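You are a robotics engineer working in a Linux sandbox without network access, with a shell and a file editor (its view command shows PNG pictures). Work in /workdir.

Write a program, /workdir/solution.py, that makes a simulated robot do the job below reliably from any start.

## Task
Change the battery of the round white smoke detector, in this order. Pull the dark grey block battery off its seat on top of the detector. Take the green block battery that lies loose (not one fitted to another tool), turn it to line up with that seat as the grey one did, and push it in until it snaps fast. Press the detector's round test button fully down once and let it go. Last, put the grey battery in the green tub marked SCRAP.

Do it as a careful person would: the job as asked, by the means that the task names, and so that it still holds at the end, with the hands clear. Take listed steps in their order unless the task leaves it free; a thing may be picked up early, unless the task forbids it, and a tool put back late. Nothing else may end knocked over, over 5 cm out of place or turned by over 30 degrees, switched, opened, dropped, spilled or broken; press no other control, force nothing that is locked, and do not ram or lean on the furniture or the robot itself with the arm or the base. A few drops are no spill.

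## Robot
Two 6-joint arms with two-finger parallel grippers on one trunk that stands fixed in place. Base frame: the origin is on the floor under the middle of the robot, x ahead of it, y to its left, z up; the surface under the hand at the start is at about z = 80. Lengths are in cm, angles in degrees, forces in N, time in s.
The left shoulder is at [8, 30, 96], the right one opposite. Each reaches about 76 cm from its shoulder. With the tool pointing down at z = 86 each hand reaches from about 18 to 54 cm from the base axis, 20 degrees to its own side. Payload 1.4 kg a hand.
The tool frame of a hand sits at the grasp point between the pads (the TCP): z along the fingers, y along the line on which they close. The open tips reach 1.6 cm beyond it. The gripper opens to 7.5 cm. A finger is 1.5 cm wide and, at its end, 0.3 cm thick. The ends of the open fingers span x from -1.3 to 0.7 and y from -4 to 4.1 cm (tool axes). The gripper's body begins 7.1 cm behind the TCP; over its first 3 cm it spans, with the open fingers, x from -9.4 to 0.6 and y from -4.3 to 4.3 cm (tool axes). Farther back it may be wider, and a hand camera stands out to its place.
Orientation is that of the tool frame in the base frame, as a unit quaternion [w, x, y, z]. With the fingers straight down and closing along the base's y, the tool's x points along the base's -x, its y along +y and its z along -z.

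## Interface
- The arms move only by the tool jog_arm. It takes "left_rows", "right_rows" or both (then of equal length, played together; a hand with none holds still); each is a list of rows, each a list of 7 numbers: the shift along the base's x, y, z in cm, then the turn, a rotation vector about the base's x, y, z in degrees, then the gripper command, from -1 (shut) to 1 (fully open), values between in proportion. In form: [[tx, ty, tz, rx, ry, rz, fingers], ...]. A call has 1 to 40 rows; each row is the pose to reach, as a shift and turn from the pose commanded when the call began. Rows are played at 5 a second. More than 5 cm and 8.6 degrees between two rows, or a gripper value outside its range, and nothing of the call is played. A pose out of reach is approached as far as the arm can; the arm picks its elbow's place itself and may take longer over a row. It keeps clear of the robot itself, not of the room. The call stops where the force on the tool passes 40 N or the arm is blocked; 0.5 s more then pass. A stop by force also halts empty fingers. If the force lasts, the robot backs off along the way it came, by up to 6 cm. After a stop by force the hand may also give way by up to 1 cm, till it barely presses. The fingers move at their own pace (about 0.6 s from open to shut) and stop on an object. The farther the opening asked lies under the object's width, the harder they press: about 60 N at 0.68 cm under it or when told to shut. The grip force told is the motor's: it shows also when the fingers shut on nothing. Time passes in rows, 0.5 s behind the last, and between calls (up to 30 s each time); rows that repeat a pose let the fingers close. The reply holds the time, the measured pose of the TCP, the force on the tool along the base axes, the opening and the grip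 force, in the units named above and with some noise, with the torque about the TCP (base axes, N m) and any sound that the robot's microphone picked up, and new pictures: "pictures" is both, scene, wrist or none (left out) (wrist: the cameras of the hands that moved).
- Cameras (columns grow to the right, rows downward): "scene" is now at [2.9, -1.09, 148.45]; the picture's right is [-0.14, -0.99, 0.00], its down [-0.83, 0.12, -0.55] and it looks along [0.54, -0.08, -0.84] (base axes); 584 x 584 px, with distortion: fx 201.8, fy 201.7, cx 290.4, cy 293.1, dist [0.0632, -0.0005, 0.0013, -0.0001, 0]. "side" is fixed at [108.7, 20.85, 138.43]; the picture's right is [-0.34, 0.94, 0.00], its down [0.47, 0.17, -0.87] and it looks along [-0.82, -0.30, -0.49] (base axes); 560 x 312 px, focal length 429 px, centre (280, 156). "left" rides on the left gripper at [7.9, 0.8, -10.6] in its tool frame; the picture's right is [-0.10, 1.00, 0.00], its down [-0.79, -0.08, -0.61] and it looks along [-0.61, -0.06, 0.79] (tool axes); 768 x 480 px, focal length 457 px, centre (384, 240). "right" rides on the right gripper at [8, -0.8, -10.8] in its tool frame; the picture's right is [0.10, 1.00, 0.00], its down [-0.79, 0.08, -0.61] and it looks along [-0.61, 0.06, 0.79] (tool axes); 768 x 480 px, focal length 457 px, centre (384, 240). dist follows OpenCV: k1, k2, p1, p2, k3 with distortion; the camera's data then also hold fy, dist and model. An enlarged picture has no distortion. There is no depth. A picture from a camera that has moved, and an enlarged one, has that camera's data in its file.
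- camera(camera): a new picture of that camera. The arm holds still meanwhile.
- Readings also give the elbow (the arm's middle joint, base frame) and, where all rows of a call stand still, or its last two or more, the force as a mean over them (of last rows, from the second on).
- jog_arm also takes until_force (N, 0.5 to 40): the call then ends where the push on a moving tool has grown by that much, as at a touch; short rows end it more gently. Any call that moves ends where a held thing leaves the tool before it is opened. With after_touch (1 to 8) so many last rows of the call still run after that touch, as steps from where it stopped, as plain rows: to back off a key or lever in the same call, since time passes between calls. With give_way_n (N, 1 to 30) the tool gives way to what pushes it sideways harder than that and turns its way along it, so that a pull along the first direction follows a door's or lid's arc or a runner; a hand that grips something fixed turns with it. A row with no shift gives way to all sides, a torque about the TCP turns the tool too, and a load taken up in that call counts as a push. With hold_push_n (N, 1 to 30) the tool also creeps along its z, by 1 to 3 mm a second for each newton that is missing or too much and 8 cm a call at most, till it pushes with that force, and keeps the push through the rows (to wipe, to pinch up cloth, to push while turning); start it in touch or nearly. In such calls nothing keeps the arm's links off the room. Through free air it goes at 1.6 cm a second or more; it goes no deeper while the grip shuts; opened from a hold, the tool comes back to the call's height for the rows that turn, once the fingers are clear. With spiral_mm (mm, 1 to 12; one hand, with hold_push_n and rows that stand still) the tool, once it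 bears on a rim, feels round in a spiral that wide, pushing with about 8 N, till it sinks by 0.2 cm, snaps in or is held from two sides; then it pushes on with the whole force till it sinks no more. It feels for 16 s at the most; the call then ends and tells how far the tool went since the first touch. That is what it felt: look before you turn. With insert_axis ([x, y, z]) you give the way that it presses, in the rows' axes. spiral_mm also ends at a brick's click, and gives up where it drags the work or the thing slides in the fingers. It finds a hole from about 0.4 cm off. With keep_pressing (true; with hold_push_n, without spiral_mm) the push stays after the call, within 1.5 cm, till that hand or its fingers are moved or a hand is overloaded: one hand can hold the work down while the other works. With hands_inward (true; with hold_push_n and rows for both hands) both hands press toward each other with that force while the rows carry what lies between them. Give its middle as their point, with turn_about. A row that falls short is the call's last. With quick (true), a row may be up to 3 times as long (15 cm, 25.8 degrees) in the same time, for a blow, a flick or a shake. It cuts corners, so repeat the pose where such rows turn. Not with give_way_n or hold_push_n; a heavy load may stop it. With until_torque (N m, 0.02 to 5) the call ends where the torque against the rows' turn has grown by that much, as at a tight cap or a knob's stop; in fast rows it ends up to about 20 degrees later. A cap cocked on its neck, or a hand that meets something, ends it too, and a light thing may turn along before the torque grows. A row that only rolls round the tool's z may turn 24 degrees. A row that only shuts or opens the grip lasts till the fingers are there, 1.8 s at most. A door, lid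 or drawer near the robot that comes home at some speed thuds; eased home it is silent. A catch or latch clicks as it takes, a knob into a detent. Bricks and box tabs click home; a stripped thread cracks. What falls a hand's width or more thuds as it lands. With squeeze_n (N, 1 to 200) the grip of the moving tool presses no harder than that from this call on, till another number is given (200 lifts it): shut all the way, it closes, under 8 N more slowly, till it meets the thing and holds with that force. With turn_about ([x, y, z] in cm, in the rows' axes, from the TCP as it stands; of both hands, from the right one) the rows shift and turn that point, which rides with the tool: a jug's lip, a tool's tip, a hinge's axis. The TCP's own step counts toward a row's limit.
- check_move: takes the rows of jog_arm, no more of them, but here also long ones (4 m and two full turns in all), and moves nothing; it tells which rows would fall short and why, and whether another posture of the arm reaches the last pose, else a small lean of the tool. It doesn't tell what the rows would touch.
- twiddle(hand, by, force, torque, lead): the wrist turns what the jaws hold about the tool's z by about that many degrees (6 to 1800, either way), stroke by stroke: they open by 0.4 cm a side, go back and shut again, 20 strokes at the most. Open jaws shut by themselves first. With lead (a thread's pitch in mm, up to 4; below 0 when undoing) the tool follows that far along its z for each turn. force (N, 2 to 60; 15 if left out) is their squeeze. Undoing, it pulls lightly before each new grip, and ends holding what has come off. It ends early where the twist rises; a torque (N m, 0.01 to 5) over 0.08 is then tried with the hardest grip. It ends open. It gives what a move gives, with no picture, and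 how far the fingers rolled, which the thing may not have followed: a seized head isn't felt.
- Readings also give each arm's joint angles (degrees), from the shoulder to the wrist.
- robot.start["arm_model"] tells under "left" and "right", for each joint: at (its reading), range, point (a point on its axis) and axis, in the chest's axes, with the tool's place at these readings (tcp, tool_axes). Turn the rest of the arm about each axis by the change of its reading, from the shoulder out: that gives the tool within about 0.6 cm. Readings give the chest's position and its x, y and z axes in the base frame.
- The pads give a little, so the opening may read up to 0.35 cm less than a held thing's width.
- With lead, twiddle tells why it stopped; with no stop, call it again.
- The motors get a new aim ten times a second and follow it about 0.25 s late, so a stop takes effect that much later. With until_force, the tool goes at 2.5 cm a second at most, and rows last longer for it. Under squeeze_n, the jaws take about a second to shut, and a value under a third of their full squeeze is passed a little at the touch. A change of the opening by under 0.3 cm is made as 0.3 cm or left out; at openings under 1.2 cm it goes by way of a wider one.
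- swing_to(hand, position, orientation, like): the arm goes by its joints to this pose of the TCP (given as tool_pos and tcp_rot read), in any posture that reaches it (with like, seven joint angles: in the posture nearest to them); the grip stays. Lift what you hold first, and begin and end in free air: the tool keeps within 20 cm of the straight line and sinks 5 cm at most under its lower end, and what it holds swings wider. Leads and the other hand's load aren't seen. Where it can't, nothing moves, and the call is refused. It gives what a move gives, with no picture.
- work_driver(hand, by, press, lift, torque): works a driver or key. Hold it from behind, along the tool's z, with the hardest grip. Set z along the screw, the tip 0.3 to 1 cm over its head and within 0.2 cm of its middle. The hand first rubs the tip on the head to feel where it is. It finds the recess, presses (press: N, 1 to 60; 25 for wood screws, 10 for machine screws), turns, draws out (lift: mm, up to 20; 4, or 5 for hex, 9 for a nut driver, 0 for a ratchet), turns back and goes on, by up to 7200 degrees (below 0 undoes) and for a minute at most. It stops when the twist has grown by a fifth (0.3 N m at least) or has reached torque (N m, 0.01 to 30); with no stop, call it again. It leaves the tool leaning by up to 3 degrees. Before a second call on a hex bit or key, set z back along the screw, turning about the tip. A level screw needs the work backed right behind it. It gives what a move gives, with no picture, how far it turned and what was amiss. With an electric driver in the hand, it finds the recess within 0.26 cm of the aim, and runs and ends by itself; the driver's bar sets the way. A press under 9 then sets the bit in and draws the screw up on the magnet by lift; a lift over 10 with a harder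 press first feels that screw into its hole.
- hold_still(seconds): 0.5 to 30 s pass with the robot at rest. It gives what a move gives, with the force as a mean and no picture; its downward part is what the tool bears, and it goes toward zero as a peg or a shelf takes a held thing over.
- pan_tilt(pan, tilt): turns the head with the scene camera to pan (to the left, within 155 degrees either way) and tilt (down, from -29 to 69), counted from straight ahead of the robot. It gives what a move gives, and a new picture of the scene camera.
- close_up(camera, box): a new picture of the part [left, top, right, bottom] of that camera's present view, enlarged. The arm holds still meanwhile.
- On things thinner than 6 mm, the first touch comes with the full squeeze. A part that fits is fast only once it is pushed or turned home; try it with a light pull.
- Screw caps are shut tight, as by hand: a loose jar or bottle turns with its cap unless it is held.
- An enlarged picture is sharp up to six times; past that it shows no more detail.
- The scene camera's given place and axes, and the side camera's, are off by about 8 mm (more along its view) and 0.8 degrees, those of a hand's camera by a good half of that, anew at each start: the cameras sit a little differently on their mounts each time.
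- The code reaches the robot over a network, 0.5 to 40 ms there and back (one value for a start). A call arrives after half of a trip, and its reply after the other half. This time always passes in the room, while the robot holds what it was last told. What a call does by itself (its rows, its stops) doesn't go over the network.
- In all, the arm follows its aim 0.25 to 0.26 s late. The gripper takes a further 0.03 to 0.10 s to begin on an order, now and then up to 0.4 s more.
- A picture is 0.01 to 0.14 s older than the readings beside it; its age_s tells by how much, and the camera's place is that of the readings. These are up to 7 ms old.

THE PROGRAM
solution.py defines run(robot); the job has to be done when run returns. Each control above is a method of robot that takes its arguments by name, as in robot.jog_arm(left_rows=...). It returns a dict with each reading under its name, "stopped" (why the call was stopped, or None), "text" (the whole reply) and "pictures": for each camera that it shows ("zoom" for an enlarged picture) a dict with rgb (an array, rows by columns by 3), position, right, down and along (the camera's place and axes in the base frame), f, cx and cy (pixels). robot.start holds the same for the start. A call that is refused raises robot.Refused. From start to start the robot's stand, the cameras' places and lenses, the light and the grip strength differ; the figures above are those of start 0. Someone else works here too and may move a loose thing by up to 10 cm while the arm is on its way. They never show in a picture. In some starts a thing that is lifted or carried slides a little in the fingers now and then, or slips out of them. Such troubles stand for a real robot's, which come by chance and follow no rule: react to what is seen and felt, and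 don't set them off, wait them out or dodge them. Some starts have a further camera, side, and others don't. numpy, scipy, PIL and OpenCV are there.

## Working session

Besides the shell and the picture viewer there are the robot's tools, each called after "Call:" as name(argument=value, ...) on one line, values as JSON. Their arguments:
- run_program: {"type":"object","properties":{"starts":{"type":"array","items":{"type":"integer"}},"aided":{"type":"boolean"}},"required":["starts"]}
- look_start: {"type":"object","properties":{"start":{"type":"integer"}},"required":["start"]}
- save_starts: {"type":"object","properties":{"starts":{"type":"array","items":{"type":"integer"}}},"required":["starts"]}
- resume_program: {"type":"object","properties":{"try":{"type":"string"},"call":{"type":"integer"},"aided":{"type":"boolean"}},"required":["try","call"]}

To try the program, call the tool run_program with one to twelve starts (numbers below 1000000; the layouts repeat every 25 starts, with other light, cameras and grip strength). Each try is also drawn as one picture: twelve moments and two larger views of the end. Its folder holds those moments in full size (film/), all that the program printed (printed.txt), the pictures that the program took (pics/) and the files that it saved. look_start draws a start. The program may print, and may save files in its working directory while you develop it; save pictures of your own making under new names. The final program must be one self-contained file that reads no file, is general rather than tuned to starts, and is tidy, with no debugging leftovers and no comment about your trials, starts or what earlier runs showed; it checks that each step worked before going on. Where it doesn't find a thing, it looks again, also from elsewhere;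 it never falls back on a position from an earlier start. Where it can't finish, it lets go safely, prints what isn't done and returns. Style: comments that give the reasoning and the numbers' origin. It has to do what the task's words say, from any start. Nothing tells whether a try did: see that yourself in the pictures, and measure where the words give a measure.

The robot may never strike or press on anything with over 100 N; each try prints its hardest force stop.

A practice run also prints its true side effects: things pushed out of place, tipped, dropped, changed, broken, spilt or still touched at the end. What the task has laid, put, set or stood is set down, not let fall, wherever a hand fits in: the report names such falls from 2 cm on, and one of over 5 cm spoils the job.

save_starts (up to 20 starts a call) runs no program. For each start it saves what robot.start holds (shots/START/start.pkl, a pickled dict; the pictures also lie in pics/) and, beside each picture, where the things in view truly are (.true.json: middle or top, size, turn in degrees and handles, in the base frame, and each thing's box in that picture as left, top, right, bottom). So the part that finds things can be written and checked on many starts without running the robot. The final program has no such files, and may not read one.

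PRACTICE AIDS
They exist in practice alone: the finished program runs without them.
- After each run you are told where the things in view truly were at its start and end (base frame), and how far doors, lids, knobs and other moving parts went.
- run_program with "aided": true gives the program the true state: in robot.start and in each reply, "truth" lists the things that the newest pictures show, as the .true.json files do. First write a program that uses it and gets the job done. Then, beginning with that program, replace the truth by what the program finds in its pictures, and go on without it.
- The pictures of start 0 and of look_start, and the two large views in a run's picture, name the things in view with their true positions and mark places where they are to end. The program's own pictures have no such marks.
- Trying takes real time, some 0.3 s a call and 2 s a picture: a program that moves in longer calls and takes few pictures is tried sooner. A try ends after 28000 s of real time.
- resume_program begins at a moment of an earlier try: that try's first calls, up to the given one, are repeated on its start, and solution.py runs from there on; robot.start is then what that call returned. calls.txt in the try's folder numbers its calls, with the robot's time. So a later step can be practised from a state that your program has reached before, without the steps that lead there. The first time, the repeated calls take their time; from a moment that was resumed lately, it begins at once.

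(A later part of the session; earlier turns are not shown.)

```bash
cd /workdir && cat dev/p1_vision.py dev/p1b_scene.py
```

```text
"""Change the battery of a smoke detector, test it, and scrap the old battery.

The detector stands loose, so the right hand pins it while the left pulls the grey battery off.
The left hand parks that battery on the bench, fits the green one and presses the button; the
right hand, the only one that reaches the tub, then sets the grey battery down in it.

The arms' readings are some millimetres and degrees off, while the seat forgives about 2 mm and
3 degrees. So the head camera only tells where to look, and every grasp and fit is steered by
outlines that are matched in the hand's own camera. Lengths are in cm, angles in degrees.
"""
import re
from collections import namedtuple

import cv2
import numpy as np
from scipy.spatial.transform import Rotation

# ------------------------------------------------------------------------------------ geometry

AHEAD, LEFT, UP = np.eye(3)


def unit(v):
    return v / np.linalg.norm(v, axis=-1, keepdims=True)


def turn(vector):
    return Rotation.from_rotvec(np.radians(vector)).as_matrix()


def angles(matrix):
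    return np.degrees(Rotation.from_matrix(matrix).as_rotvec())


def heading(matrix):
    return np.degrees(np.arctan2(matrix[1, 0], matrix[0, 0]))


def between(a, b):
    """The angle between two directions."""
    return np.degrees(np.arctan2(np.linalg.norm(np.cross(a, b)), a @ b))


def apart(a, b):
    """Distance between two points as seen from above."""
    return np.linalg.norm((a - b)[..., :2], axis=-1)


class Pose:
    """A place p and a set of axes R (its columns)."""

    def __init__(self, p=(0, 0, 0), R=np.eye(3)):
        self.p, self.R = np.array(p, float), R

    def __matmul__(self, other):
        return Pose(self.points(other.p), self.R @ other.R)

    def __add__(self, step):
        """Shifted and turned in place by six numbers, as in a row of jog_arm."""
        return Pose(self.p + step[:3], turn(step[3:]) @ self.R)

    def __sub__(self, other):
        return np.r_[self.p - other.p, angles(self.R @ other.R.T)]

    def inverse(self):
        return Pose(-self.p @ self.R, self.R.T)

    def points(self, local):
        return np.asarray(local) @ self.R.T + self.p

    def local(self, points):
        return (points - self.p) @ self.R

    def shifted(self, shift):
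        return Pose(self.p + shift, self.R)

    def raised(self, height):
        return self.shifted(height * UP)


def level(p, yaw=0.0):
    return Pose(p, turn(yaw * UP))


# -------------------------------------------------------------------------------------- shapes
# Sizes are those of the parts themselves, measured in calibrated close-ups. An outline is a
# function of the eye's place in the part's axes. It gives edge points as rows of (point,
# direction of the edge, outward direction), and for each whether its inside is surely darker.

BENCH = 80.0                              # height of the work surface, from the robot's data
BATTERY = np.array([2.3, 1.3, 0.85])      # half sizes; its origin is its middle
TUB = np.array([7.2, 10.2, 3.5])          # half sizes at the rim; its origin is its middle
INSIDE = TUB - (0.9, 0.9, 0.0)            # ... and within its walls
TUB_FLOOR = 0.3                           # thickness
RADIUS, TOP = 5.5, 3.0                    # the detector; its origin is the middle of its foot
SEAT = Pose((0.0, 2.0, 3.95))             # a battery that has snapped fast, in those axes
BUTTON = np.array([0.0, -2.2, 3.9])       # middle of the button's top
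BUTTON_RADIUS = 1.19
LAMP = np.array([2.785, -1.193, TOP])
TIP = 1.57                                # the finger tips lie this far beyond the TCP
# A finger's outline for its own camera, down the back and up the pad (y counts from the pad).
FINGER = np.array([[0.79, 1.32, -3.03], [0.67, 0.70, -1.22], [0.61, 0.25, TIP],
                   [0.53, 0.0, TIP], [-0.62, 0.0, TIP], [-2.84, 0.0, -1.39]])
FINGER_ROOT = np.array([[1.0, 2.4, -5.7], [1.1, 0.0, -7.1], [-7.0, 0.0, -7.1]])


def corners(half):
    return half * (2 * np.array(list(np.ndindex(2, 2, 2))) - 1)


def extent(battery, direction):
    """Half a battery's size along a direction."""
    return np.abs(direction @ battery.R) @ BATTERY


def squared(battery, direction):
    """A battery turned as little as brings one of its faces square to a direction."""
    face = max(np.r_[battery.R.T, -battery.R.T], key=lambda axis: axis @ direction)
    swing = between(face, direction) * unit(np.cross(face, direction) + 1e-12)
    return Pose(battery.p, turn(swing) @ battery.R)


def line(start, end, outward, step):
    count = max(2, int(np.linalg.norm(end - start) / step))
    points = start + np.outer((np.arange(count) + 0.5) / count, end - start)
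    return np.stack(np.broadcast_arrays(points, unit(end - start), outward), 1)


def ring(middle, radius, count):
    angle = (np.arange(count) + 0.5) * 2 * np.pi / count
    outward = np.c_[np.cos(angle), np.sin(angle), np.zeros(count)]
    return np.stack([middle + radius * outward, np.cross(UP, outward), outward], 1)


def box_edges(eye, half, rounding, step, graze=0.0, axes=(0, 1, 2)):
    """A box's outline: the edges that have one face turned to the eye and the other away.

    A face counts as turned away unless the sine of the eye's angle over it passes graze.
    """
    core, limit, edges = half - rounding, half + graze * np.linalg.norm(eye), []
    for a in axes:
        b, c, along = (a + 1) % 3, (a + 2) % 3, np.eye(3)[a]
        for sign_b, sign_c in ((-1, -1), (-1, 1), (1, -1), (1, 1)):
            if (sign_b * eye[b] > limit[b]) != (sign_c * eye[c] > limit[c]):
                middle = np.zeros(3)
                middle[[b, c]] = sign_b * core[b], sign_c * core[c]
                outward = unit(np.cross(along, middle - eye))
                outward *= np.sign(outward @ middle)
                middle += rounding * outward
                span = (core[a] - 0.1) * along
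                edges.append(line(middle - span, middle + span, outward, step))
    return np.concatenate(edges)


def joined(dark, either=()):
    edges = np.concatenate([*dark, *either])
    return edges, np.arange(len(edges)) < sum(map(len, dark))


def battery_outline(eye):
    """A face seen at under 9 degrees mirrors the bench and loses its own colour."""
    return joined([box_edges(eye, BATTERY, 0.25, 0.12, graze=0.15)])


def tub_outline(eye):
    """Of each wall the rim, or the foot where its outside shows; without the round corners."""
    edges = []
    for outward in (AHEAD, LEFT, -AHEAD, -LEFT):
        middle, span = TUB * (outward + UP), (TUB - 1.3) * np.cross(UP, outward)
        if unit(eye - middle) @ outward > 0.23:
            middle = TUB * (outward - UP) - 0.5 * outward      # the rim stands out over the foot
        edges.append(line(middle - span, middle + span, outward, 0.6))
    return joined(edges)


def detector_outline(eye):
    """The 24 dark vent slots show in any light; lamp and button tell which way it is turned."""
    def facing(edges, slope=0.0):
        return np.sum(unit(eye - edges[:, 0]) * unit(edges[:, 2] + slope * UP), 1)

    slots = []
    for k in range(24):
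        slot = level((0, 0, 0), 15 * k) @ Pose((5.545, 0, 0.985))
        seen_from = slot.local(eye)
        if unit(seen_from)[0] > 0.15:
            edges = box_edges(seen_from, np.array([0.04, 0.15, 0.595]), 0.0, 0.25, axes=(1, 2))
            edges = edges @ slot.R.T
            edges[:, 0] += slot.p
            slots.append(edges)
    rim = ring(TOP * UP, 4.785, 96)
    shoulder = ring(1.93 * UP, 5.478, 96)
    shoulder = shoulder[(facing(shoulder) < 0) & (facing(shoulder, 0.65) > 0.1)]
    foot = ring(0 * UP, 5.485, 72)
    foot = foot[facing(foot) > 0.15]
    # Of the lamp and the button, the foot shows on the near side and the top on the far side.
    lamp = ring(LAMP, 0.426, 20)
    lamp[facing(lamp) < 0, 0, 2] += 0.09
    button = ring(np.r_[BUTTON[:2], TOP], BUTTON_RADIUS, 32)
    far = facing(button) < 0
    grazed = unit(np.cross(button[:, 1], button[:, 0] + 0.8 * UP - eye))
    grazed *= np.sign(np.sum(grazed * (button[:, 2] + UP), 1))[:, None]
    button[far, 0] += ((BUTTON[2] - TOP - 0.2) * UP + 0.2 * (grazed - button[:, 2]))[far]
    return joined([*slots, lamp], [rim, shoulder, foot, button])


def finger_points(points, side, opening):
    return (points + LEFT * opening / 2) * [1, side, 1]


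def open_fingers_outline(_eye):
    edges = []
    for side in (-1, 1):
        points = finger_points(FINGER, side, 7.5)
        outward = np.array([LEFT * side, LEFT * side, AHEAD + UP, -LEFT * side, -LEFT * side])
        edges += [line(*row, 0.12) for row in zip(points, points[1:], outward)]
    return joined(edges)


# channel: what sets it off from its surroundings; detail: pixels a cm at which it is sought.
Thing = namedtuple("Thing", "name outline channel detail")
DETECTOR = Thing("the smoke detector", detector_outline, "light", 16)
OLD = Thing("the grey battery", battery_outline, "light", 16)
NEW = Thing("the green battery", battery_outline, "green", 16)
SCRAP = Thing("the scrap tub", tub_outline, "green", 6)
BATTERIES = OLD, NEW
FINGERS = Thing("the fingers", open_fingers_outline, "light", 30)

# -------------------------------------------------------------------------------------- vision

# shown: the part of an outline that is in view; share: how much of that part was found.
Fit = namedtuple("Fit", "pose shown share")
CLUTTER = 0.4     # the share that stray edges give, and that a hidden part is credited with
GOOD = 0.55       # ... that confirms a thing where it is expected
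SURE = 0.85       # ... and that no wrong pose reaches
FAINT = 0.012     # a slope that grain and wood texture reach by themselves


class View:
    """A picture with its camera."""

    def __init__(self, rgb, camera, focal, centre):
        self.rgb, self.camera, self.focal, self.centre = rgb, camera, focal, centre
        self.size = np.array(rgb.shape[1::-1])
        r, g, b = cv2.split(cv2.GaussianBlur(rgb.astype(np.float32), (0, 0), 0.7))
        # Logarithm and ratios make the edges' strength independent of the light. In each
        # channel the thing sought is the darker side; "colour" sets grey off from green and copper.
        self.channels = {"light": np.log(0.3 * r + 0.55 * g + 0.15 * b + 40),
                         "green": -3 * (g - 0.65 * r - 0.35 * b) / (r + g + b + 60),
                         "colour": 5 * (np.maximum(g, 0.8 * r) - b) / (r + g + b + 60)}
        self.free = np.ones(rgb.shape[:2], np.uint8)

    @classmethod
    def of(cls, picture, correction=Pose()):
        axes = np.c_[picture["right"], picture["down"], picture["along"]]
        camera = Pose(picture["position"], Rotation.from_matrix(axes).as_matrix())
        centre = np.array([picture["cx"], picture["cy"]]) - 0.5
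        return cls(np.asarray(picture["rgb"]), correction @ camera, picture["f"], centre)

    def detail(self, point):
        return self.focal / self.camera.local(point)[2]

    def reduced(self, point, detail):
        """The same view with no more than so many pixels a cm at that point."""
        scale = detail / self.detail(point)
        if not 0 < scale < 0.9:
            return self
        rgb, free = (cv2.resize(image, None, fx=scale, fy=scale, interpolation=cv2.INTER_AREA)
                     for image in (self.rgb, self.free))
        view = View(rgb, self.camera, self.focal * scale, (self.centre + 0.5) * scale - 0.5)
        view.free = free
        return view

    def project(self, points):
        seen = self.camera.local(points)
        return self.centre + self.focal * seen[..., :2] / np.maximum(seen[..., 2:], 0.5)

    def ray(self, pixel):
        return unit(self.camera.R @ np.r_[(pixel - self.centre) / self.focal, 1])

    def at_height(self, points, height):
        """The points on the same lines of sight that lie at that height."""
        sight = points - self.camera.p
        return self.camera.p + sight * (height - self.camera.p[2]) / sight[..., 2:]

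    def box_around(self, points):
        """A box of the picture's own shape, and within it, that shows these points."""
        pixels = np.clip(self.project(points), 0, self.size)
        low, high = pixels.min(0), pixels.max(0)
        span = self.size * np.clip(np.max((high - low) / self.size), 1 / 6, 1)
        low = np.clip((low + high - span) / 2, 0, self.size - span)
        return [int(v) for v in np.r_[low, low + span]]

    def hide(self, points, all_but=False):
        """Leave out what lies behind this convex body, or all but that; with 4 pixels to spare."""
        hull = cv2.convexHull(np.round(self.project(points)).astype(np.int32))
        body = cv2.fillConvexPoly(np.zeros_like(self.free), hull, 1)
        self.free[body != all_but] = 0
        cv2.polylines(self.free, [hull], True, 0, 8)

    def shows(self, pixels):
        inside = np.all((pixels > 3) & (pixels < self.size - 4), -1)
        cells = np.where(inside[..., None], np.round(pixels), 0).astype(int)
        return inside & (self.free[cells[..., 1], cells[..., 0]] > 0)

    def sample(self, channel, pixels):
        pixels = pixels.astype(np.float32)
        return cv2.remap(self.channels[channel], pixels[..., 0], pixels[..., 1],
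                         cv2.INTER_LINEAR, borderMode=cv2.BORDER_REPLICATE)

    def outline(self, thing, pose):
        """A thing's edge points: in space, in the picture, outward there, and if dark inside."""
        edges, dark = thing.outline(pose.local(self.camera.p))
        points, along, outward = np.swapaxes(edges @ pose.R.T, 0, 1)
        points = points + pose.p
        pixels = self.project(points)
        normals = unit(self.project(points + 0.01 * along) - pixels)[:, ::-1] * [-1, 1]
        flipped = np.sum(normals * (self.project(points + 0.01 * outward) - pixels), 1) < 0
        normals[flipped] *= -1
        return points, pixels, normals, dark


def search(view, thing, guesses, radius):
    """Slide each guess's outline over the picture by up to radius; the poses, best match first.

    Only the edges' directions count, not their contrast. Each has 2 pixels of play, so it is
    enough to try every second pixel.
    """
    view = view.reduced(guesses[0].p, thing.detail)
    smooth = cv2.GaussianBlur(view.channels[thing.channel], (0, 0), 1.0)
    slope = np.dstack([cv2.Sobel(smooth, cv2.CV_32F, *order) / 8 for order in ((1, 0), (0, 1))])
    slope /= np.linalg.norm(slope, axis=2, keepdims=True) + 0.02
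    reach = int(radius * view.detail(guesses[0].p) / 2) + 1
    maps = {}
    for sector, dark in np.ndindex(16, 2):
        match = slope @ np.float32([np.cos(sector * np.pi / 8), np.sin(sector * np.pi / 8)])
        match = (np.maximum(match, 0) if dark else np.abs(match)) ** 3 * view.free
        match = cv2.dilate(match, np.ones((5, 5), np.uint8))
        match = np.where(view.free, match, np.float32(CLUTTER))[::2, ::2]
        maps[sector, dark] = np.pad(match - match.mean(), 2 * reach)
    found, width = [], 2 * reach + 1
    for guess in guesses:
< truncated lines 342-343 >
        total = np.zeros((width, width), np.float32)
        for (u, v), *key in zip(np.round(pixels / 2).astype(int) + reach, sectors, dark):
            window = maps[tuple(key)][v:v + width, u:u + width]
            if min(u, v) >= 0 and window.shape == total.shape:
                total += window
        shift = 2 * (np.array(np.unravel_index(total.argmax(), total.shape))[::-1] - reach)
        # A shift in the picture is a swing about the camera.
        sight = guess.p - view.camera.p
        swing = turn(np.degrees(np.cross(unit(sight), view.ray(view.project(guess.p) + shift))))
        found.append((total.max() / len(pixels),
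                      Pose(view.camera.p + swing @ sight, swing @ guess.R)))
    return [pose for _, pose in sorted(found, key=lambda item: -item[0])]


def nearest_edges(view, channel, pixels, normals, dark, reach):
    """For each outline point, how far out (in pixels) the picture's edge lies, and its slope."""
    steps = np.arange(-reach - 2, reach + 3)
    across = pixels[:, None] + steps[:, None] * normals[:, None]
    along = normals[:, None, ::-1] * [-1, 1]
    profile = np.mean([view.sample(channel, across + k * along) for k in (-2, 0, 2)], 0)
    slope = (profile[:, 2:] - profile[:, :-2]) / 2
    slope = np.where(dark[:, None], slope, np.abs(slope))
    before, here, after, steps = slope[:, :-2], slope[:, 1:-1], slope[:, 2:], steps[2:-2]
    peaks = np.where((here >= before) & (here > after) & (here > 0), here, 0)
    best = np.argmax(peaks * np.exp(-(steps / reach) ** 2), 1)
    rows = np.arange(len(best))
    before, here, after, peak = (table[rows, best] for table in (before, here, after, peaks))
    fraction = 0.5 * (before - after) / np.minimum(before - 2 * here + after, -1e-9)
    return steps[best] + np.clip(fraction, -1, 1), peak


def refine(view, thing, start, spread, expected=None):
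    """Pull a pose onto the picture's edges by robust least squares.

    spread (3 x cm, 3 x degrees) is how far the pose may be from the expected one (or else from
    the start); it holds what the picture leaves open.
    """
    pose, expected, prior = start, expected or start, np.diag(1 / np.square(spread))
    for reach in (12, 8, 6, 4, 3, 3):
        outline = view.outline(thing, pose)
        shown = view.shows(outline[1])
        if shown.mean() < 0.25:
            return Fit(start, 0.0, 0.0)
        points, pixels, normals, dark = (part[shown] for part in outline)
        offset, slope = nearest_edges(view, thing.channel, pixels, normals, dark, reach)
        moves = np.concatenate([np.tile(np.eye(3)[:, None], (1, len(points), 1)),
                                np.radians(np.cross(np.eye(3)[:, None], points - pose.p))])
        effect = np.sum((view.project(points + 1e-3 * moves) - pixels) * normals, 2).T / 1e-3
        step = np.zeros(6)
        for scatter in np.linspace(reach / 2, max(reach / 5, 0.8), 4):
            outlying = ((offset - effect @ step) / scatter) ** 2
            weight = slope ** 2 / (slope ** 2 + FAINT ** 2) / (2 * scatter * (1 + outlying)) ** 2
            step = np.linalg.solve(effect.T @ (weight[:, None] * effect) + prior,
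                                   effect.T @ (weight * offset) + prior @ (expected - pose))
        pose = pose + step
    found = (np.abs(offset - effect @ step) < 1.5) & (slope > FAINT)
    return Fit(pose, shown.mean(), found.mean())


def best(fits):
    return max(fits, key=lambda fit: fit.shown * (fit.share - CLUTTER))


def locate(view, thing, guess, spread, radius):
    """Find a thing within radius of a guess, in all six degrees of freedom."""
    draws = np.random.default_rng(0).normal(size=(60, 6)) * spread
    starts = search(view, thing, [guess] + [guess + draw for draw in draws], radius)[:4]
    coarse = view.reduced(guess.p, 1.5 * thing.detail)
    fit = best(refine(coarse, thing, start, spread, guess) for start in [guess, *starts])
    fine = view.reduced(guess.p, 8 * thing.detail)
    return fit._replace(pose=refine(fine, thing, fit.pose, spread, guess).pose)


# --------------------------------------------------------------------------------------- scene

STANCES = Pose(), Pose(R=turn(90 * AHEAD)), Pose(R=turn(90 * LEFT))   # flat, on its side, on end
FLIPS = [Pose(R=turn(180 * axis)) for axis in (0 * UP, UP, AHEAD, LEFT)]   # all of one outline
DRUM = np.concatenate([ring(height * UP, RADIUS, 12)[:, 0] for height in (0, TOP)])
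CELL = 0.2                               # of the map of the tub's floor
ROUGH = (1, 1, 1, 2.5, 2.5, 4)           # how far a pose may be off at a hand's first look
NEAR = (0.3, 0.3, 0.3, 1.5, 1.5, 2)      # ... at a further look from nearly the same place
TUMBLED = (1, 1, 1, 15, 15, 15)          # ... and where a battery may lean on something


def tone(view, channel, battery):
    """A channel's value on a battery, away from its edges and the print along its middle."""
    pixels = view.project(battery.points(corners(0.55 * BATTERY)))
    return np.median(view.sample(channel, pixels[None]))


def has_colour(view, thing, battery):
    """The green battery reads 0.4 to 0.8, the tub 0.3, the grey one about 0, copper under -0.2."""
    greenness = -tone(view, "green", battery)
    return greenness > 0.25 if thing is NEW else -0.12 < greenness < 0.15


def stands_out(view, thing, battery):
    """Whether a battery has its colour, and differs from most of what lies around it."""
    outside = corners(BATTERY + [1.0, 1.0, 0.0])
    outside = np.r_[outside, outside * [0, 1, 1], outside * [1, 0, 1]]
    around = view.sample(thing.channel, view.project(battery.points(outside))[None])
    contrast = np.percentile(around, 40) - tone(view, thing.channel, battery)
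    return contrast > 0.2 and has_colour(view, thing, battery)


def top_strip(view, battery, half_length, half_width):
    """The strip along a battery's top that bears its print, as if seen from straight above."""
    x, y = np.meshgrid(*(np.arange(-half, half, 0.05) for half in (half_length, half_width)))
    points = np.dstack([x, y, np.full_like(x, BATTERY[2])])
    return view.sample("light", view.project(battery.points(points)))


def nearest_flip(battery, other):
    return max((battery @ flip for flip in FLIPS), key=lambda pose: np.sum(pose.R * other.R))


def room_in_tub(points):
    """How far points, in the tub's axes, keep inside its walls or else above its rim."""
    return np.maximum(np.min((INSIDE - np.abs(points))[..., :2], -1), points[..., 2] - TUB[2])


class Scene(dict):
    """The newest pose of each thing, and the means to find it in a view from above."""

    lettering = None                      # the grey battery's print, as it read on the seat

    def seat(self):
        return self[DETECTOR] @ SEAT

    def on_seat(self, thing):
        return np.linalg.norm(self[thing].p - self.seat().p) < 0.8

    def in_tub(self, point):
        return np.all(np.abs(self[SCRAP].local(point)[:2]) < TUB[:2])

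    def gap(self, points, moving):
        """The least room between these points and the things that stand still."""
        gaps = []
        for top, radius in ((TOP * UP, RADIUS), (BUTTON, BUTTON_RADIUS)):
            top = self[DETECTOR].points(top)
            gaps.append(np.maximum(apart(points, top) - radius, points[..., 2] - top[2]))
        for thing, half in ((SCRAP, TUB), (OLD, BATTERY), (NEW, BATTERY)):
            if thing is not moving:
                gaps.append(np.max(np.abs(self[thing].local(points)) - half, -1))
        return np.min(gaps)

    def masked(self, view, thing, point):
        """Leave out of a view what may hide a battery at this point; gives what to seek there."""
        if self.in_tub(point):                 # on that dark floor only its colour sets it off
            view.hide(self[SCRAP].points(corners(INSIDE)[1::2]), all_but=True)
            return thing._replace(channel="colour")
        for other, body in ((SCRAP, corners(TUB)), (DETECTOR, DRUM)):
            in_front = apart(self[other].p, view.camera.p) < apart(point, view.camera.p)
            if in_front and apart(self[other].p, point) > RADIUS:
                view.hide(self[other].points(body))
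        return thing

    # On the bench

    def grounded(self, view, thing, pose):
        """Slide a pose along the line of sight till it rests on the detector or the bench."""
        rest, height = squared(pose, UP).R, TUB[2] if thing is SCRAP else 0.0
        if thing in BATTERIES:
            height = extent(Pose(R=rest), UP)
            on_top = view.at_height(pose.p, BENCH + TOP + height)
            if apart(on_top, self[DETECTOR].p) < RADIUS - 0.7:
                return Pose(on_top, rest)
        return Pose(view.at_height(pose.p, BENCH + height), rest)

    def guesses(self, view, thing, point):
        """The ways in which a thing may rest where this point is seen."""
        if thing is DETECTOR:                  # its slots repeat every 15 degrees
            poses = [level(point, yaw) for yaw in range(-6, 7, 3)]
        elif thing is SCRAP:
            poses = [level(point, yaw) for yaw in range(-90, 90, 6)]
        else:
            poses = [level(point, yaw) @ stance for yaw in range(-90, 90, 10) for stance in STANCES]
        return [self.grounded(view, thing, pose) for pose in poses]

    def fit_near(self, view, thing, point):
        """The best fit of a thing near a point, in whichever way it may rest."""
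        def fit(guesses, radius):
            reduced = view.reduced(point, 1.5 * thing.detail)
            return best(refine(reduced, thing, squared(pose, UP), (1.5, 1.5, 1.5, 1, 1, 5))
                        for pose in search(view, thing, guesses, radius)[:5])

        guesses = self.guesses(view, thing, point)
        if thing in BATTERIES:
            self.masked(view, thing, point)
        else:              # the camera may be 3 cm off along its view, which shows in large things
            sight = unit(point - view.camera.p)
            guesses = [guess.shifted(1.5 * k * sight) for guess in guesses for k in range(-2, 3)]
        found = fit(guesses, 3)
        if thing is DETECTOR:
            found = fit([found.pose @ level((0, 0, 0), yaw) for yaw in range(0, 360, 15)], 0.3)
        if thing in BATTERIES and GOOD < found.share < SURE:
            found = locate(view, thing, found.pose, TUMBLED, 1)
        return found._replace(pose=self.grounded(view, thing, found.pose))

    def candidates(self, thing, wide):
        """Where a thing may be: where it last was, then all over the bench, likeliest first."""
        if thing in self:
            yield self[thing].p
        elif thing is OLD:
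            yield self.seat().p
        places = [np.array([x, y, BENCH]) for x in (38, 49, 60) for y in range(-44, 45, 11)]
        guesses = [guess for place in places for guess in self.guesses(wide, thing, place)]
        for pose in search(wide, thing, guesses, 7):
            pose = self.grounded(wide, thing, pose)
            if thing not in BATTERIES or stands_out(wide, thing, pose):
                yield pose.p

    def find(self, thing, wide, close_up):
        """Seek a thing in a wide view, and check up to six places in close-ups."""
        tried = []
        for point in self.candidates(thing, wide):
            if len(tried) == 6:
                break
            if any(apart(point, other) < 2 for other in tried):
                continue
            tried.append(point)
            view = close_up(point + corners(np.array([11.0, 15.0, 1.0])))
            fit = self.fit_near(view, thing, point)
            if thing not in BATTERIES:
                found = fit.shown * fit.share > GOOD + 0.1
            else:                              # a mere gap between two blocks has two of its edges
                found = fit.shown > 0.55 and fit.share > SURE and stands_out(view, thing, fit.pose)
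            if found:
                self.note(view, thing, fit.pose)
                return True
        return False

    def note(self, view, thing, pose):
        self[thing] = self.oriented(view, pose) if thing is NEW else pose
        if thing is OLD and self.lettering is None and self.on_seat(OLD):
            self.lettering = top_strip(view, nearest_flip(pose, self.seat()), 1.75, 0.4)

    def oriented(self, view, battery):
        """Tell the green battery's top and front by its print, which is like the grey one's.

        The print matches by about 0.95, read backwards by 0.75, and a blank face by 0.1. So a
        face that is out of sight counts 0.3, and the way it lay before has a small lead.
        """
        def match(pose):
            if self.lettering is None or unit(view.camera.p - pose.p) @ pose.R[:, 2] < 0.35:
                return 0.3
            strip = top_strip(view, pose, 2.1, 0.7)
            return cv2.matchTemplate(strip, self.lettering, cv2.TM_CCOEFF_NORMED).max()

        as_before = nearest_flip(battery, self.get(NEW, self.seat()))
        poses = [as_before @ flip for flip in FLIPS]
        return poses[np.argmax(np.array([match(pose) for pose in poses]) + [0.08, 0, 0, 0])]

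    # In the tub

    def find_in_tub(self, view):
        """Seek the grey battery all over the tub's floor, where it may lean on other scrap."""
        sought = self.masked(view, OLD, self[SCRAP].p)
        guesses = [self[SCRAP] @ level((x, y, -2), yaw) @ stance for x in (-3, 3)
                   for y in (-6, 0, 6) for yaw in range(-90, 90, 15) for stance in STANCES]
        grey = [pose for pose in search(view, sought, guesses, 3.5) if has_colour(view, OLD, pose)]
        if not grey:
            return False
        fit = best(locate(view, sought, pose, TUMBLED, 1) for pose in grey[:4])
        found = fit.share > GOOD + 0.15 and has_colour(view, OLD, fit.pose)
        if found:
            self[OLD] = fit.pose
        return found

    def free_floor(self, view, battery, fingers):
        """How to shift a battery from the tub's middle to where the floor has most room.

        Its pose and the fingers' points, which keep 6 mm from the walls, are in the tub's axes.
        """
        x, y = np.meshgrid(*(np.arange(-half, half, CELL) for half in INSIDE[:2]), indexing="ij")
        shifts = np.dstack([x, y, np.zeros_like(x)])
        # The scrap is about 1.6 cm thick, so its outline is traced at half that height.
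        pixels = view.project(self[SCRAP].points(shifts + (TUB_FLOOR + 0.8 - TUB[2]) * UP))
        self.masked(view, OLD, self[SCRAP].p)
        bare = view.shows(pixels) & (view.sample("green", pixels) < 0)
        footprint = np.array([extent(battery, LEFT) + 0.6, extent(battery, AHEAD) + 0.3])
        window = tuple(np.round(2 * footprint / CELL).astype(int) | 1)
        room = cv2.blur(bare.astype(np.float32), window, borderType=cv2.BORDER_CONSTANT)
        body = shifts[:, :, None] + np.r_[fingers, battery.points(corners(BATTERY))]
        room[room_in_tub(body).min(-1) < 0.6] = -1
        return shifts.reshape(-1, 3)[np.argmax(room - 0.005 * np.linalg.norm(shifts, axis=2))]
```

```bash
cd /workdir && cat dev/p2_arm.py; sed -n 338,346p dev/p1_vision.py
```

```text
# ---------------------------------------------------------------------------------------- arms

STIFFNESS = np.array([80, 80, 80, 10, 10, 10.0])         # N m a radian, from pushing on the bench
STICKING = np.array([0.25, 0.85, 0.6, 0.4, 0.4, 0.3])    # degrees of lag before a joint gives way
DOWN = np.diag([-1.0, 1.0, -1.0])                        # fingers down, closing along y
OPEN = 7.5
STRETCH = 9.5         # an arm lets off when it is 12 cm from its aim; readings may be 2.5 cm off


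class Setback(Exception):
    """A step went wrong; the scene has to be looked at anew before it is tried again."""


class Surprise(Setback):
    """A thing was seen to lie otherwise than planned for; it is enough to plan again."""


class Link:
    """The robot, with its newest readings and what it has heard."""

    def __init__(self, robot):
        self.robot, self.readings, self.sounds = robot, robot.start, []

    def call(self, control, **arguments):
        try:
            reply = getattr(self.robot, control)(**arguments)
        except self.robot.Refused as refusal:
            raise Setback(f"{control} was refused: {refusal}") from None
        if "left_tool_pos" in reply:
            self.readings = reply
        self.sounds += re.findall(r"heard: (.*)", reply.get("text", ""))
        return reply

    def heard(self, sound):
        return any(sound in entry for entry in self.sounds)


class Head:
    """The head's camera, turned to the bench; its close-ups have no distortion."""

    def __init__(self, link):
        self.link = link
        self.whole = View.of(link.call("pan_tilt", pan=0, tilt=55)["pictures"]["scene"])

    def look(self, around):
        reply = self.link.call("close_up", camera="scene", box=self.whole.box_around(around))
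        return View.of(reply["pictures"]["zoom"])


class Chain:
    """An arm's joints, after robot.start["arm_model"]."""

    def __init__(self, model, chest):
        used = np.any(model["axis"], axis=1)
        self.axes, self.points, self.home, self.range = (
            np.array(model[key], float)[used] for key in ("axis", "point", "at", "range"))
        self.range[2, 0] += 8                  # a nearly straight elbow makes small moves jerky
        self.chest = chest
        self.tool = Pose(model["tcp"], turn(angles(np.transpose(model["tool_axes"]))))

    def forward(self, joints):
        """The tool's pose, and how it changes with each degree of each joint."""
        frame, axes, points = self.chest, [], []
        turns = turn(unit(self.axes) * (joints - self.home)[:, None])
        for axis, point, matrix in zip(self.axes, self.points, turns):
            axes.append(frame.R @ axis)
            points.append(frame.points(point))
            frame = frame @ Pose(point - matrix @ point, matrix)
        tool = frame @ self.tool
        return tool, np.c_[np.radians(np.cross(axes, tool.p - points)), axes].T

    def solve(self, pose):
        """Joint angles for a pose, whatever their limits; None if the arm is too short."""
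        joints = self.home.copy()
        for _ in range(30):
            tool, effect = self.forward(joints)
            miss = pose - tool
            if np.abs(miss).max() < 1e-3:
                return joints
            step = np.linalg.lstsq(effect, miss, rcond=None)[0]
            joints += step * min(1, 20 / np.abs(step).max())
        return None

    def wind_up(self, joints, push):
        """How far beyond these angles to aim for a downward push at the finger tips.

        The joints are springs of unequal strength, so aiming straight down would skid.
        """
        tool, effect = self.forward(joints)
        force = -push * UP
        load = np.r_[np.degrees(force) / 100, np.cross(TIP / 100 * tool.R[:, 2], force)]
        return np.degrees(effect.T @ load / STIFFNESS)


class Arm:
    """One arm. Its poses are in the head camera's frame, which the readings are corrected to."""

    def __init__(self, link, name):
        self.link, self.name, self.side = link, name, 1 if name == "left" else -1
        start = link.readings
        chest = Pose(start["chest position"], np.transpose(start["chest axes"]))
        self.chain = Chain(start["arm_model"][name], chest)
        self.aim = self.reading()              # the pose last commanded: rows count from it
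        self.opening = OPEN
        self.held, self.grasp = None, None     # a thing in the fingers, and its pose in the tool
        self.offset, self.twist = np.zeros(3), np.eye(3)       # from the readings to the truth
        self.aligned = False
        self.mount = Fit(Pose(), 0.0, 0.0)     # where the hand's camera sees its own tool
        self.whole = None                      # that camera's whole view, in the tool's axes
        self.take_in(start["pictures"][name])

    def reading(self):
        w, x, y, z = self.link.readings[self.name + "_tcp_rot"]
        return Pose(self.link.readings[self.name + "_tool_pos"],
                    Rotation.from_quat([x, y, z, w]).as_matrix())

    def pose(self):
        reading = self.reading()
        return Pose(reading.p + self.offset, self.twist @ reading.R)

    def as_read(self, pose):
        return Pose(pose.p - self.offset, self.twist.T @ pose.R)

    def width(self):
        return self.link.readings[self.name + "_width"]

    def load(self):
        return self.pose() @ self.grasp

    def holding(self, battery):
        """The tool's pose that has the held battery at this one."""
        return battery @ self.grasp.inverse()

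    def margin(self, pose, push=0.0, lift=0.0):
        """Degrees that the joints have to spare here, also when pushing down or lifted."""
        joints, lifted = (self.chain.solve(self.as_read(pose.raised(up))) for up in (0, lift))
        if joints is None or lifted is None:
            return -np.inf
        used = np.array([joints, joints + self.chain.wind_up(joints, push), lifted])
        return min((used - self.chain.range[:, 0]).min(), (self.chain.range[:, 1] - used).min())

    # Moving

    def command(self, aim, pace=2.5, rest=1):
        """Jog straight to an aim at so many cm a row, and repeat the last row to come to rest."""
        step = aim - self.aim
        count = int(max(np.linalg.norm(step[:3]) / pace, np.linalg.norm(step[3:]) / 6)) + 1
        count = min(count, 40 - rest)
        shares = np.minimum(np.arange(1, count + rest + 1) / count, 1)
        rows = [[*map(float, step * share), 2 * self.opening / OPEN - 1] for share in shares]
        stopped = self.link.call("jog_arm", **{self.name + "_rows": rows})["stopped"]
        self.aim = self.reading() if stopped else aim
        if self.held and self.width() < 1.2:                   # a battery is 1.7 at its thinnest
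            thing, self.held = self.held, None
            raise Setback(f"{thing.name} slipped out of the {self.name} hand")
        if stopped:
            raise Setback(f"the {self.name} arm stopped: {stopped}")

    def fingers(self, opening):
        self.opening = opening
        self.command(self.aim, rest=3)

    def go(self, pose, pace=2.5):
        """Move to a pose, aiming past it by the lag that friction and sag will leave.

        The present lag is kept, except that a joint which has to turn back is first relieved
        of it. Only 0.4 of its sticking is added, as more makes it overshoot.
        """
        target, now = self.as_read(pose), self.reading()
        joints = self.chain.solve(target)
        if joints is None:
            raise Setback(f"the {self.name} arm does not reach that far")
        effect = self.chain.forward(joints)[1]
        way, lag = np.linalg.solve(effect, np.c_[target - now, self.aim - now]).T
        lag = np.clip(lag, -2.2 * STICKING, 2.2 * STICKING)
        due = np.clip(way / (0.25 * STICKING), -1, 1)
        lag += due * np.maximum(0.4 * STICKING - np.sign(way) * lag, 0)
        self.command(target + effect @ lag, pace)

    def via(self, pose, pace=2.5):
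        """Go by a waypoint, drawn in toward the shoulder as far as the arm's reach demands."""
        inward = unit((self.chain.chest.points(self.chain.points[0]) - pose.p) * [1, 1, 0])
        nearer = (pose.shifted(step * inward) for step in range(12))
        self.go(next((near for near in nearer if self.margin(near) > 0), pose), pace)

    def settle(self, pose, within=0.1, pace=1.0):
        """Correct until the tool is this near sideways, and twice that in height."""
        for _ in range(6):
            self.go(pose, pace)
            miss = pose - self.pose()
            if (np.linalg.norm(miss[:2]) < within and abs(miss[2]) < 2 * within
                    and np.linalg.norm(miss[3:]) < 8 * within):
                return
        if np.linalg.norm(miss[:3]) > 0.8:
            raise Setback(f"the {self.name} hand does not get to its place")

    def touch_down(self, pose, doubt=0.0):
        """Lower the tool till it rests on something near this pose, with 2 to 3 N.

        The force reading is mostly friction at that level; but the arm gives about 3 mm a
        newton, so a touch shows plainly as a tool that no longer follows its aim.
        """
        self.settle(pose.raised(doubt + 0.7), 0.15)
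        self.go(pose.raised(doubt), 0.5)
        heights = [self.reading().p[2]]
        while len(heights) < 3 or heights[-3] - heights[-1] > 0.2:
            if self.pose().p[2] < pose.p[2] - 1.5:
                raise Setback(f"the {self.name} hand finds nothing to rest on")
            self.command(self.aim.raised(-0.35), rest=0)
            heights.append(self.reading().p[2])

    def push(self, anchor, force, pace=1.0):
        """Push down (or pull up, below 0) with so many newtons, from a reading at rest."""
        joints = self.chain.solve(anchor)
        if joints is None:
            raise Setback(f"the {self.name} arm is stretched too far")
        wind, rest = self.chain.wind_up(joints, force), self.chain.forward(joints)[0]
        stretch = np.linalg.norm(self.chain.forward(joints + wind)[0].p - rest.p)
        wind *= STRETCH / max(stretch, STRETCH)
        self.command(anchor + (self.chain.forward(joints + wind)[0] - rest), pace)

    # Seeing

    def look(self, around=None):
        """A view from the hand's camera: the whole one, or a close-up of these points."""
        if around is None:
            picture = self.link.call("camera", camera=self.name)["pictures"][self.name]
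            self.take_in(picture)
        else:
            box = self.whole.box_around(self.mount.pose.points(self.pose().local(around)))
            picture = self.link.call("close_up", camera=self.name, box=box)["pictures"]["zoom"]
        view = View.of(picture, self.pose() @ (self.reading() @ self.mount.pose).inverse())
        for side in (-1, 1):
            for part in (FINGER[1:], np.r_[FINGER[[0, 1, 5]], FINGER_ROOT]):
                view.hide(self.pose().points(finger_points(part, side, self.width())))
        return view

    def take_in(self, picture):
        """The camera sits up to 1 cm off its given place; the open fingers show how."""
        self.whole = View.of(picture, self.reading().inverse())
        if self.width() > OPEN - 0.05 and self.mount.share < 0.95:
            sight = unit(self.whole.camera.p)
            guesses = [Pose(depth * sight) for depth in np.arange(-1.6, 1.7, 0.4)]
            fits = [refine(self.whole, FINGERS, start, (1, 1, 1, 0.4, 0.4, 0.4))
                    for start in search(self.whole, FINGERS, guesses, 1.6)[:2]]
            self.mount = best([self.mount, *fits])

    def look_past_load(self, around=None):
        view = self.look(around)
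        if self.held:
            view.hide(self.load().points(corners(BATTERY)))
        return view

    def see_load(self):
        """Find the held battery anew, as it can slide and pivot between the pads."""
        view = self.look(self.load().points(corners(BATTERY + 1.2)))
        view.camera = self.pose().inverse() @ view.camera
        fit = locate(view, self.held, self.grasp, (0.8, 0.1, 0.8, 1, 8, 1), 1.5)
        if fit.share < GOOD:
            raise Setback(f"{self.held.name} cannot be made out in the fingers")
        self.grasp = fit.pose

    def align(self, seen, known):
        """Correct the readings so that the detector, as seen, stands level where it is known."""
        in_tool = self.pose().inverse() @ seen
        self.twist = known.R @ seen.R.T @ self.twist
        self.offset = self.offset + known.p - (self.pose() @ in_tool).p
        self.aligned = True
        match = np.where(view.free, match, np.float32(CLUTTER))[::2, ::2]
        maps[sector, dark] = np.pad(match - match.mean(), 2 * reach)
    found, width = [], 2 * reach + 1
    for guess in guesses:
        _, pixels, normals, dark = view.outline(thing, guess)
        sectors = np.round(np.arctan2(normals[:, 1], normals[:, 0]) * 8 / np.pi).astype(int) % 16
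        total = np.zeros((width, width), np.float32)
        for (u, v), *key in zip(np.round(pixels / 2).astype(int) + reach, sectors, dark):
            window = maps[tuple(key)][v:v + width, u:u + width]
```

```bash
cd /workdir && sed -n 1,330p dev/p3_job.py
```

```text
# -------------------------------------------------------------------------------------- grasps

# axis, sign: the battery's axis along which the fingers close; pitch: as in pitched().
Way = namedtuple("Way", "axis sign pitch")
HANDY = 22            # the pitch at which the arms reach farthest and the camera is well clear
PLAY = 1.4            # the fingers open this much wider than the battery: still clear of the button
# The hand's bulk beside its fingers: the underside of its body, and of its camera's case.
BULK = np.array([(x, y, -7.1) for x in range(-9, 2, 2) for y in (-4.3, 0, 4.3)]
                + [(9.5, y, -9.0) for y in (-3, 0, 3)])


def pitched(pitch):
    """Fingers down, their tips swung ahead by this angle."""
    return turn(-pitch * LEFT) @ DOWN


def by_tip(tip, axes):
    return Pose(tip - TIP * axes[:, 2], axes)


def bearing(tool):
    """Which way a hand faces, whatever its pitch; 0 is ahead."""
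    return np.degrees(np.arctan2(-tool.R[0, 1], tool.R[1, 1]))


def both_fingers(opening):
    """Points down the fingers' backs and up their pads, in the tool's axes."""
    path = np.r_[FINGER_ROOT[:1], FINGER, FINGER_ROOT[2:]]
    points = np.linspace(path[:-1], path[1:], 8).reshape(-1, 3)
    return np.concatenate([finger_points(points, side, opening) for side in (-1, 1)])


def grasp_on(battery, way):
    """The tool's pose round a battery: the pads on its middle, the tips 4 mm off the ground."""
    across = way.sign * battery.R[:, way.axis]
    ahead = unit(np.cross(across, UP))
    lowest_corner = 0.6 * abs(np.sin(np.radians(way.pitch)))
    tip = (0.01 * way.pitch, 0, 0.4 + lowest_corner - extent(squared(battery, UP), UP))
    return (Pose(battery.p, np.c_[ahead, across, np.cross(ahead, across)])
            @ by_tip(np.array(tip), pitched(way.pitch)))


def ways_round(battery):
    """All grasps on a battery, handiest first: across its width, with the hand facing ahead."""
    ways = [Way(axis, sign, pitch) for axis in range(3) if abs(battery.R[2, axis]) < 0.6
            for sign in (1, -1) for pitch in (HANDY, 30, 40, 10, 0, -15, -30)]
    return sorted(ways, key=lambda way: abs(bearing(grasp_on(battery, way)))
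                  + 2 * abs(way.pitch - HANDY) + 30 * (way.axis == 0))


def roomiest(options, margin):
    """The first option that leaves the joints 5 degrees to spare, else the roomiest, else None."""
    chosen, most = None, -1
    for option in options:
        spare = margin(option)
        if spare >= 5:
            return option
        if spare > most:
            chosen, most = option, spare
    return chosen


def reachable(options, margin):
    chosen = roomiest(options, margin)
    if chosen is None:
        raise Setback("no posture of the arm reaches there")
    return chosen


# ----------------------------------------------------------------------------------------- job

PIN_FORCE = 14.0      # the battery holds with about 5 N, and has 2.6 times the pin's leverage
SNAP_FORCE = 20.0     # it snaps in at 12 to 15 N
BUTTON_FORCE = 10.0   # the button bottoms at under 5 N
SETBACKS = 14
WORKPLACE = corners(np.array([16.0, 42.0, 1.0])) + (48, 0, BENCH)      # all that the arms reach


class Job:
    def __init__(self, robot):
        self.link = Link(robot)
        self.arms = self.left, self.right = Arm(self.link, "left"), Arm(self.link, "right")
        self.head, self.scene = Head(self.link), Scene()
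        self.front = None                      # the bench surely reaches this far toward the robot
        self.snapped = self.pressed = self.scrapped = False

    # Looking

    def survey(self):
        """Find everything anew with the head's camera, and what that misses with the hands'."""
        for arm in self.arms:
            self.retire(arm)
        wide = self.head.look(WORKPLACE)
        for thing in (DETECTOR, SCRAP, OLD, NEW):
            if not (self.scene.find(thing, wide, self.head.look)
                    or thing is OLD and self.peer_into_tub()
                    or any(self.seek(arm, thing) for arm in self.arms)):
                raise Setback(f"{thing.name} is not to be seen")
        for arm in self.arms:
            arm.aligned = False
        if self.front is None:                 # things are not stood at the very edge of a bench
            self.front = self.scene[DETECTOR].p[0] - RADIUS - 2.5

    def seek(self, arm, thing):
        """Look over an arm's half of the bench, from nearer and steeper than the head can."""
        self.travel(arm, Pose((40, 20 * arm.side, BENCH + 20), pitched(0)))
        found = self.scene.find(thing, arm.look(WORKPLACE), arm.look)
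        self.retire(arm)
        return found

    def peer_into_tub(self):
        """Only with the hand turned sideways can its camera look straight down on all the floor."""
        arm = self.right
        poses = [level(self.scene[SCRAP].p, yaw) @ Pose((-1.3, 0, 8.5), pitched(pitch))
                 for pitch in (-25, -15, -5) for yaw in (-90, 90, -60, 60)]
        self.travel(arm, reachable(poses, arm.margin))
        found = self.scene.find_in_tub(self.see_tub(arm))
        self.retire(arm)
        return found

    def see_detector(self, arm, around=None):
        """Find the detector; as it stands level, that also shows how the hand truly leans."""
        view, known = arm.look_past_load(around), self.scene[DETECTOR]
        for thing in BATTERIES:
            if thing is not arm.held and apart(self.scene[thing].p, known.p) < RADIUS:
                view.hide(self.scene[thing].points(corners(BATTERY + 0.2)))
        fit = locate(view, DETECTOR, known, ROUGH, 3.5)
        # Had it been turned by a slot or two, only its lamp and button would show that.
        view = view.reduced(known.p, 1.5 * DETECTOR.detail)
        shares = [refine(view, DETECTOR, fit.pose @ level((0, 0, 0), yaw), NEAR).share
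                  for yaw in (0, -30, -15, 15, 30)]
        if fit.share < GOOD or max(shares) > shares[0] + 0.05:
            raise Setback("the detector is not where it was")
        if arm.aligned:                        # from then on a change means that it was nudged
            known = level((*fit.pose.p[:2], BENCH), heading(fit.pose.R))
        arm.align(fit.pose, known)
        self.scene[DETECTOR] = known

    def see_tub(self, arm):
        """Find the tub, which stands level too; gives the view, set right by that."""
        view = arm.look_past_load()
        fit = locate(view, SCRAP, self.scene[SCRAP], (1.5, 1.5, 0.5, 2, 2, 3), 4)
        if fit.share < GOOD:
            raise Setback("the tub is not where it was")
        self.scene[SCRAP] = level((*fit.pose.p[:2], BENCH + TUB[2]), heading(fit.pose.R))
        arm.align(fit.pose, self.scene[SCRAP])
        view.camera = self.scene[SCRAP] @ fit.pose.inverse() @ view.camera
        return view

    def see_battery(self, arm, thing, spread, radius):
        view, known = arm.look(), self.scene[thing]
        sought = self.scene.masked(view, thing, known.p)
        fit = locate(view, sought, known, spread, radius)
        if fit.share < SURE:
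            others = [locate(view, sought, known @ stance, TUMBLED, 3.5) for stance in STANCES]
            fit = best([fit._replace(share=fit.share + 0.08), *others])
        if fit.share < GOOD + 0.1 or not has_colour(view, thing, fit.pose):
            raise Setback(f"{thing.name} is not where it was")
        # Glare on its top can cost a battery its far edge, and so a few degrees of tilt.
        lying = squared(fit.pose, UP)
        seen = lying if np.linalg.norm((lying - fit.pose)[3:]) < 6 else fit.pose
        self.scene[thing] = seen
        if np.linalg.norm((seen - known)[3:]) > 12:
            self.scene.note(view, thing, seen)
            raise Surprise(f"{thing.name} lies at another angle")

    # Moving with an empty hand

    def travel(self, arm, pose):
        """Up, across with open fingers, and down; their tips pass 2 cm over the tub's rim."""
        now, height = arm.pose(), BENCH + 11
        if now.p[2] < height - 1.5:
            arm.via(now.raised(height - now.p[2]))
        arm.opening = OPEN
        if pose.p[2] < height - 1.5:
            arm.via(pose.raised(height - pose.p[2]), 4)
        arm.go(pose, 3)

    def retire(self, arm):
        """Park a hand high and outside, where it hides nothing of the bench from the head."""
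        park = level((33, 40 * arm.side, BENCH + 20), 10 * arm.side) @ Pose(R=pitched(10))
        if np.linalg.norm(park.p - arm.pose().p) > 5:
            self.travel(arm, park)

    def first_look(self, arm):
        """See the detector from behind and above, where its slots, lamp and button all show."""
        spot = self.scene[DETECTOR].p + (-5, 2 if arm is self.left else -4, TOP + 6)
        yaws = (0, -15, -30) if arm is self.left else (10, 25, 40)
        poses = [level(spot, yaw) @ Pose(R=pitched(pitch)) for yaw in yaws for pitch in (25, 35)]
        self.travel(arm, reachable(poses, arm.margin))
        self.see_detector(arm)

    def call_up(self, arm):
        """Give one arm the bench to itself, with its readings checked."""
        self.retire(self.right if arm is self.left else self.left)
        if not arm.aligned:
            self.first_look(arm)

    # Handling a battery

    def room(self, arm, thing, battery, tool, push=0.0, lift=5.0):
        """What a hand round a battery has to spare, in degrees of the joints; 2 mm count as 5."""
        opening = 2 * extent(battery, tool.R[:, 1]) + PLAY
        hand = tool.points(np.r_[both_fingers(opening), BULK])
        if self.scene.in_tub(battery.p):
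            gap = room_in_tub(self.scene[SCRAP].local(hand)).min()
        else:
            gap = min(self.scene.gap(hand, thing), hand[:, 2].min() - BENCH)
        return 25 * gap if gap < -0.1 else min(25 * gap, arm.margin(tool, push, lift))

    def way_to_take(self, arm, thing, battery, among=None):
        return roomiest(ways_round(battery)[:among],
                        lambda way: self.room(arm, thing, battery, grasp_on(battery, way)))

    def approach(self, arm, thing, way):
        """Come down to just over a battery with the fingers set, and take a last look."""
        arm.opening = 2 * BATTERY[way.axis] + PLAY
        arm.settle(grasp_on(self.scene[thing], way).raised(2.2), 0.2, 1.5)
        self.see_battery(arm, thing, NEAR, 1.5)

    def close_on(self, arm, thing, way):
        width = 2 * BATTERY[way.axis]
        arm.settle(grasp_on(self.scene[thing], way), 0.12)
        grasp = squared(arm.pose().inverse() @ self.scene[thing], LEFT)
        arm.fingers(0.0)
        if not width - 0.45 < arm.width() < width + 0.2:       # the pads give up to 0.35 cm
            raise Setback(f"the fingers did not close properly on {thing.name}")
        arm.held, arm.grasp = thing, Pose(grasp.p * [1, 0, 1], grasp.R)    # the pads centre it

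    def pick(self, arm, thing, way):
        self.call_up(arm)
        self.travel(arm, grasp_on(self.scene[thing], way).raised(4.5))
        self.see_battery(arm, thing, ROUGH, 3.5)
        self.approach(arm, thing, way)
        self.close_on(arm, thing, way)

    def carry(self, arm, battery):
        """Bring the held battery over a pose: low, in case it slips, and not over the button."""
        now = arm.load()
        step = (battery - now) * [1, 1, 0, 1, 1, 1]
        length = np.linalg.norm(step[:3]) + 1e-9
        along = step[:3] / length
        beside = np.cross(UP, along) * np.sign(along[1])       # the side toward the robot
        to_button = self.scene[DETECTOR].points(BUTTON) - now.p
        path = [now, now + step]
        if 0 < to_button @ along < length and abs(to_button @ beside) < 3.7:
            shares = np.clip((to_button @ along + np.array([-2.5, 2.5])) / length, 0, 1)
            shift = (to_button @ beside + 3.7) * beside
            path[1:1] = [(now + share * step).shifted(shift) for share in shares]
        swept = np.concatenate([(start + share * (end - start)).points(corners(BATTERY))
                                for start, end in zip(path, path[1:])
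                                for share in np.linspace(0, 1, 16)])
        # 1.5 cm are kept free under it, as it may slide that far down in the fingers.
        lift = max(BENCH + 1.5 - swept[:, 2].min(), 0)
        while self.scene.gap(swept + lift * UP, arm.held) < 1.5:
            lift += 0.2
        for waypoint in path[0 if lift > 0.3 else 1:-1]:
            arm.via(arm.holding(waypoint.raised(lift)), 1.5)
        arm.go(arm.holding(path[-1].raised(lift)))

    def release(self, arm):
        """Open the fingers where they are, and lift them clear."""
        resting = arm.pose()
        self.scene[arm.held], arm.held = squared(arm.load(), UP), None
        arm.command(arm.reading().raised(-0.2))        # or the hand would drop as it lets go
        arm.fingers(min(arm.width() + PLAY, OPEN))
        arm.via(resting.raised(3), 1.0)

    def set_down(self, arm, battery):
        arm.touch_down(arm.holding(battery), doubt=1.5)
        self.release(arm)

    def turnings(self, thing, battery, tool):
        """How a grasp may turn a battery before letting go of it, each with a cost in degrees.

        The green one should end as the seat lies. If it is not top up, the hand can also swing
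        it by 70 degrees about the pads, from where it tips onto its next face.
        """
        flat = squared(battery, UP)
        pivot = flat.R @ battery.R.T @ tool.R[:, 1]
        for roll in (0, 70, -70) if thing is NEW and flat.R[2, 2] < 0.5 else (0,):
            for yaw in range(-150, 151, 15):
                turned = Pose(R=turn(yaw * UP) @ turn(roll * pivot) @ flat.R)
                cost = 0.1 * (abs(roll) + abs(yaw))
                if thing is NEW:
                    ahead, _, top = squared(turned, UP).R.T
                    cost += between(top, UP) + 1.2 * between(ahead, self.scene.seat().R[:, 0])
                if abs(bearing(tool) + yaw) < 120:             # the wrist turns no farther
                    yield cost, turned

    def free_place(self, arm, thing, grasp, turned):
        """Where this arm can lay a battery so turned, for the arm that needs it next; or None."""
        detector = self.scene[DETECTOR].p
        # The grey one waits between detector and tub, the green one where the left arm is freest.
        taker, liked = (self.right, (-1, -10, 0)) if thing is OLD else (self.left, (-8, 14, 0))
        points = [np.array([self.front + x, detector[1] + y, BENCH])
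                  for x in range(0, 10, 3) for y in range(-16, 21, 3)]
        for point in sorted(points, key=lambda point: apart(point, detector + liked)):
            place = turned.shifted(point + extent(turned, UP) * UP)
            rest = squared(place, UP)
            if (self.scene.gap(point, thing) > 4.4
                    and self.room(arm, thing, place, place @ grasp.inverse()) > 4
                    and self.way_to_take(taker, thing, rest, among=4)):
                return place
        return None

    def move_aside(self, thing):
        """Lay a battery on free bench; it is picked up first unless a hand holds it already."""
        holder = next((arm for arm in self.arms if arm.held), None)
        if holder:
            battery, grips = holder.load(), [(holder, None, holder.pose())]
        else:
            battery = self.scene[thing]
            grips = [(arm, way, grasp_on(battery, way))
                     for arm in self.arms for way in ways_round(battery)]
            grips = [grip for grip in grips if self.room(grip[0], thing, battery, grip[2]) > 2]
        plans = [(cost + 0.5 * rank, arm, way, tool.inverse() @ battery, turned)
                 for rank, (arm, way, tool) in enumerate(grips)
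                 for cost, turned in self.turnings(thing, battery, tool)]
        for _, arm, way, grasp, turned in sorted(plans, key=lambda plan: plan[0]):
            place = self.free_place(arm, thing, grasp, turned)
            if place:
                break
        else:
            raise Setback(f"there is no way to lay {thing.name} aside")
        if way:
            self.pick(arm, thing, way)
        self.carry(arm, place)
```

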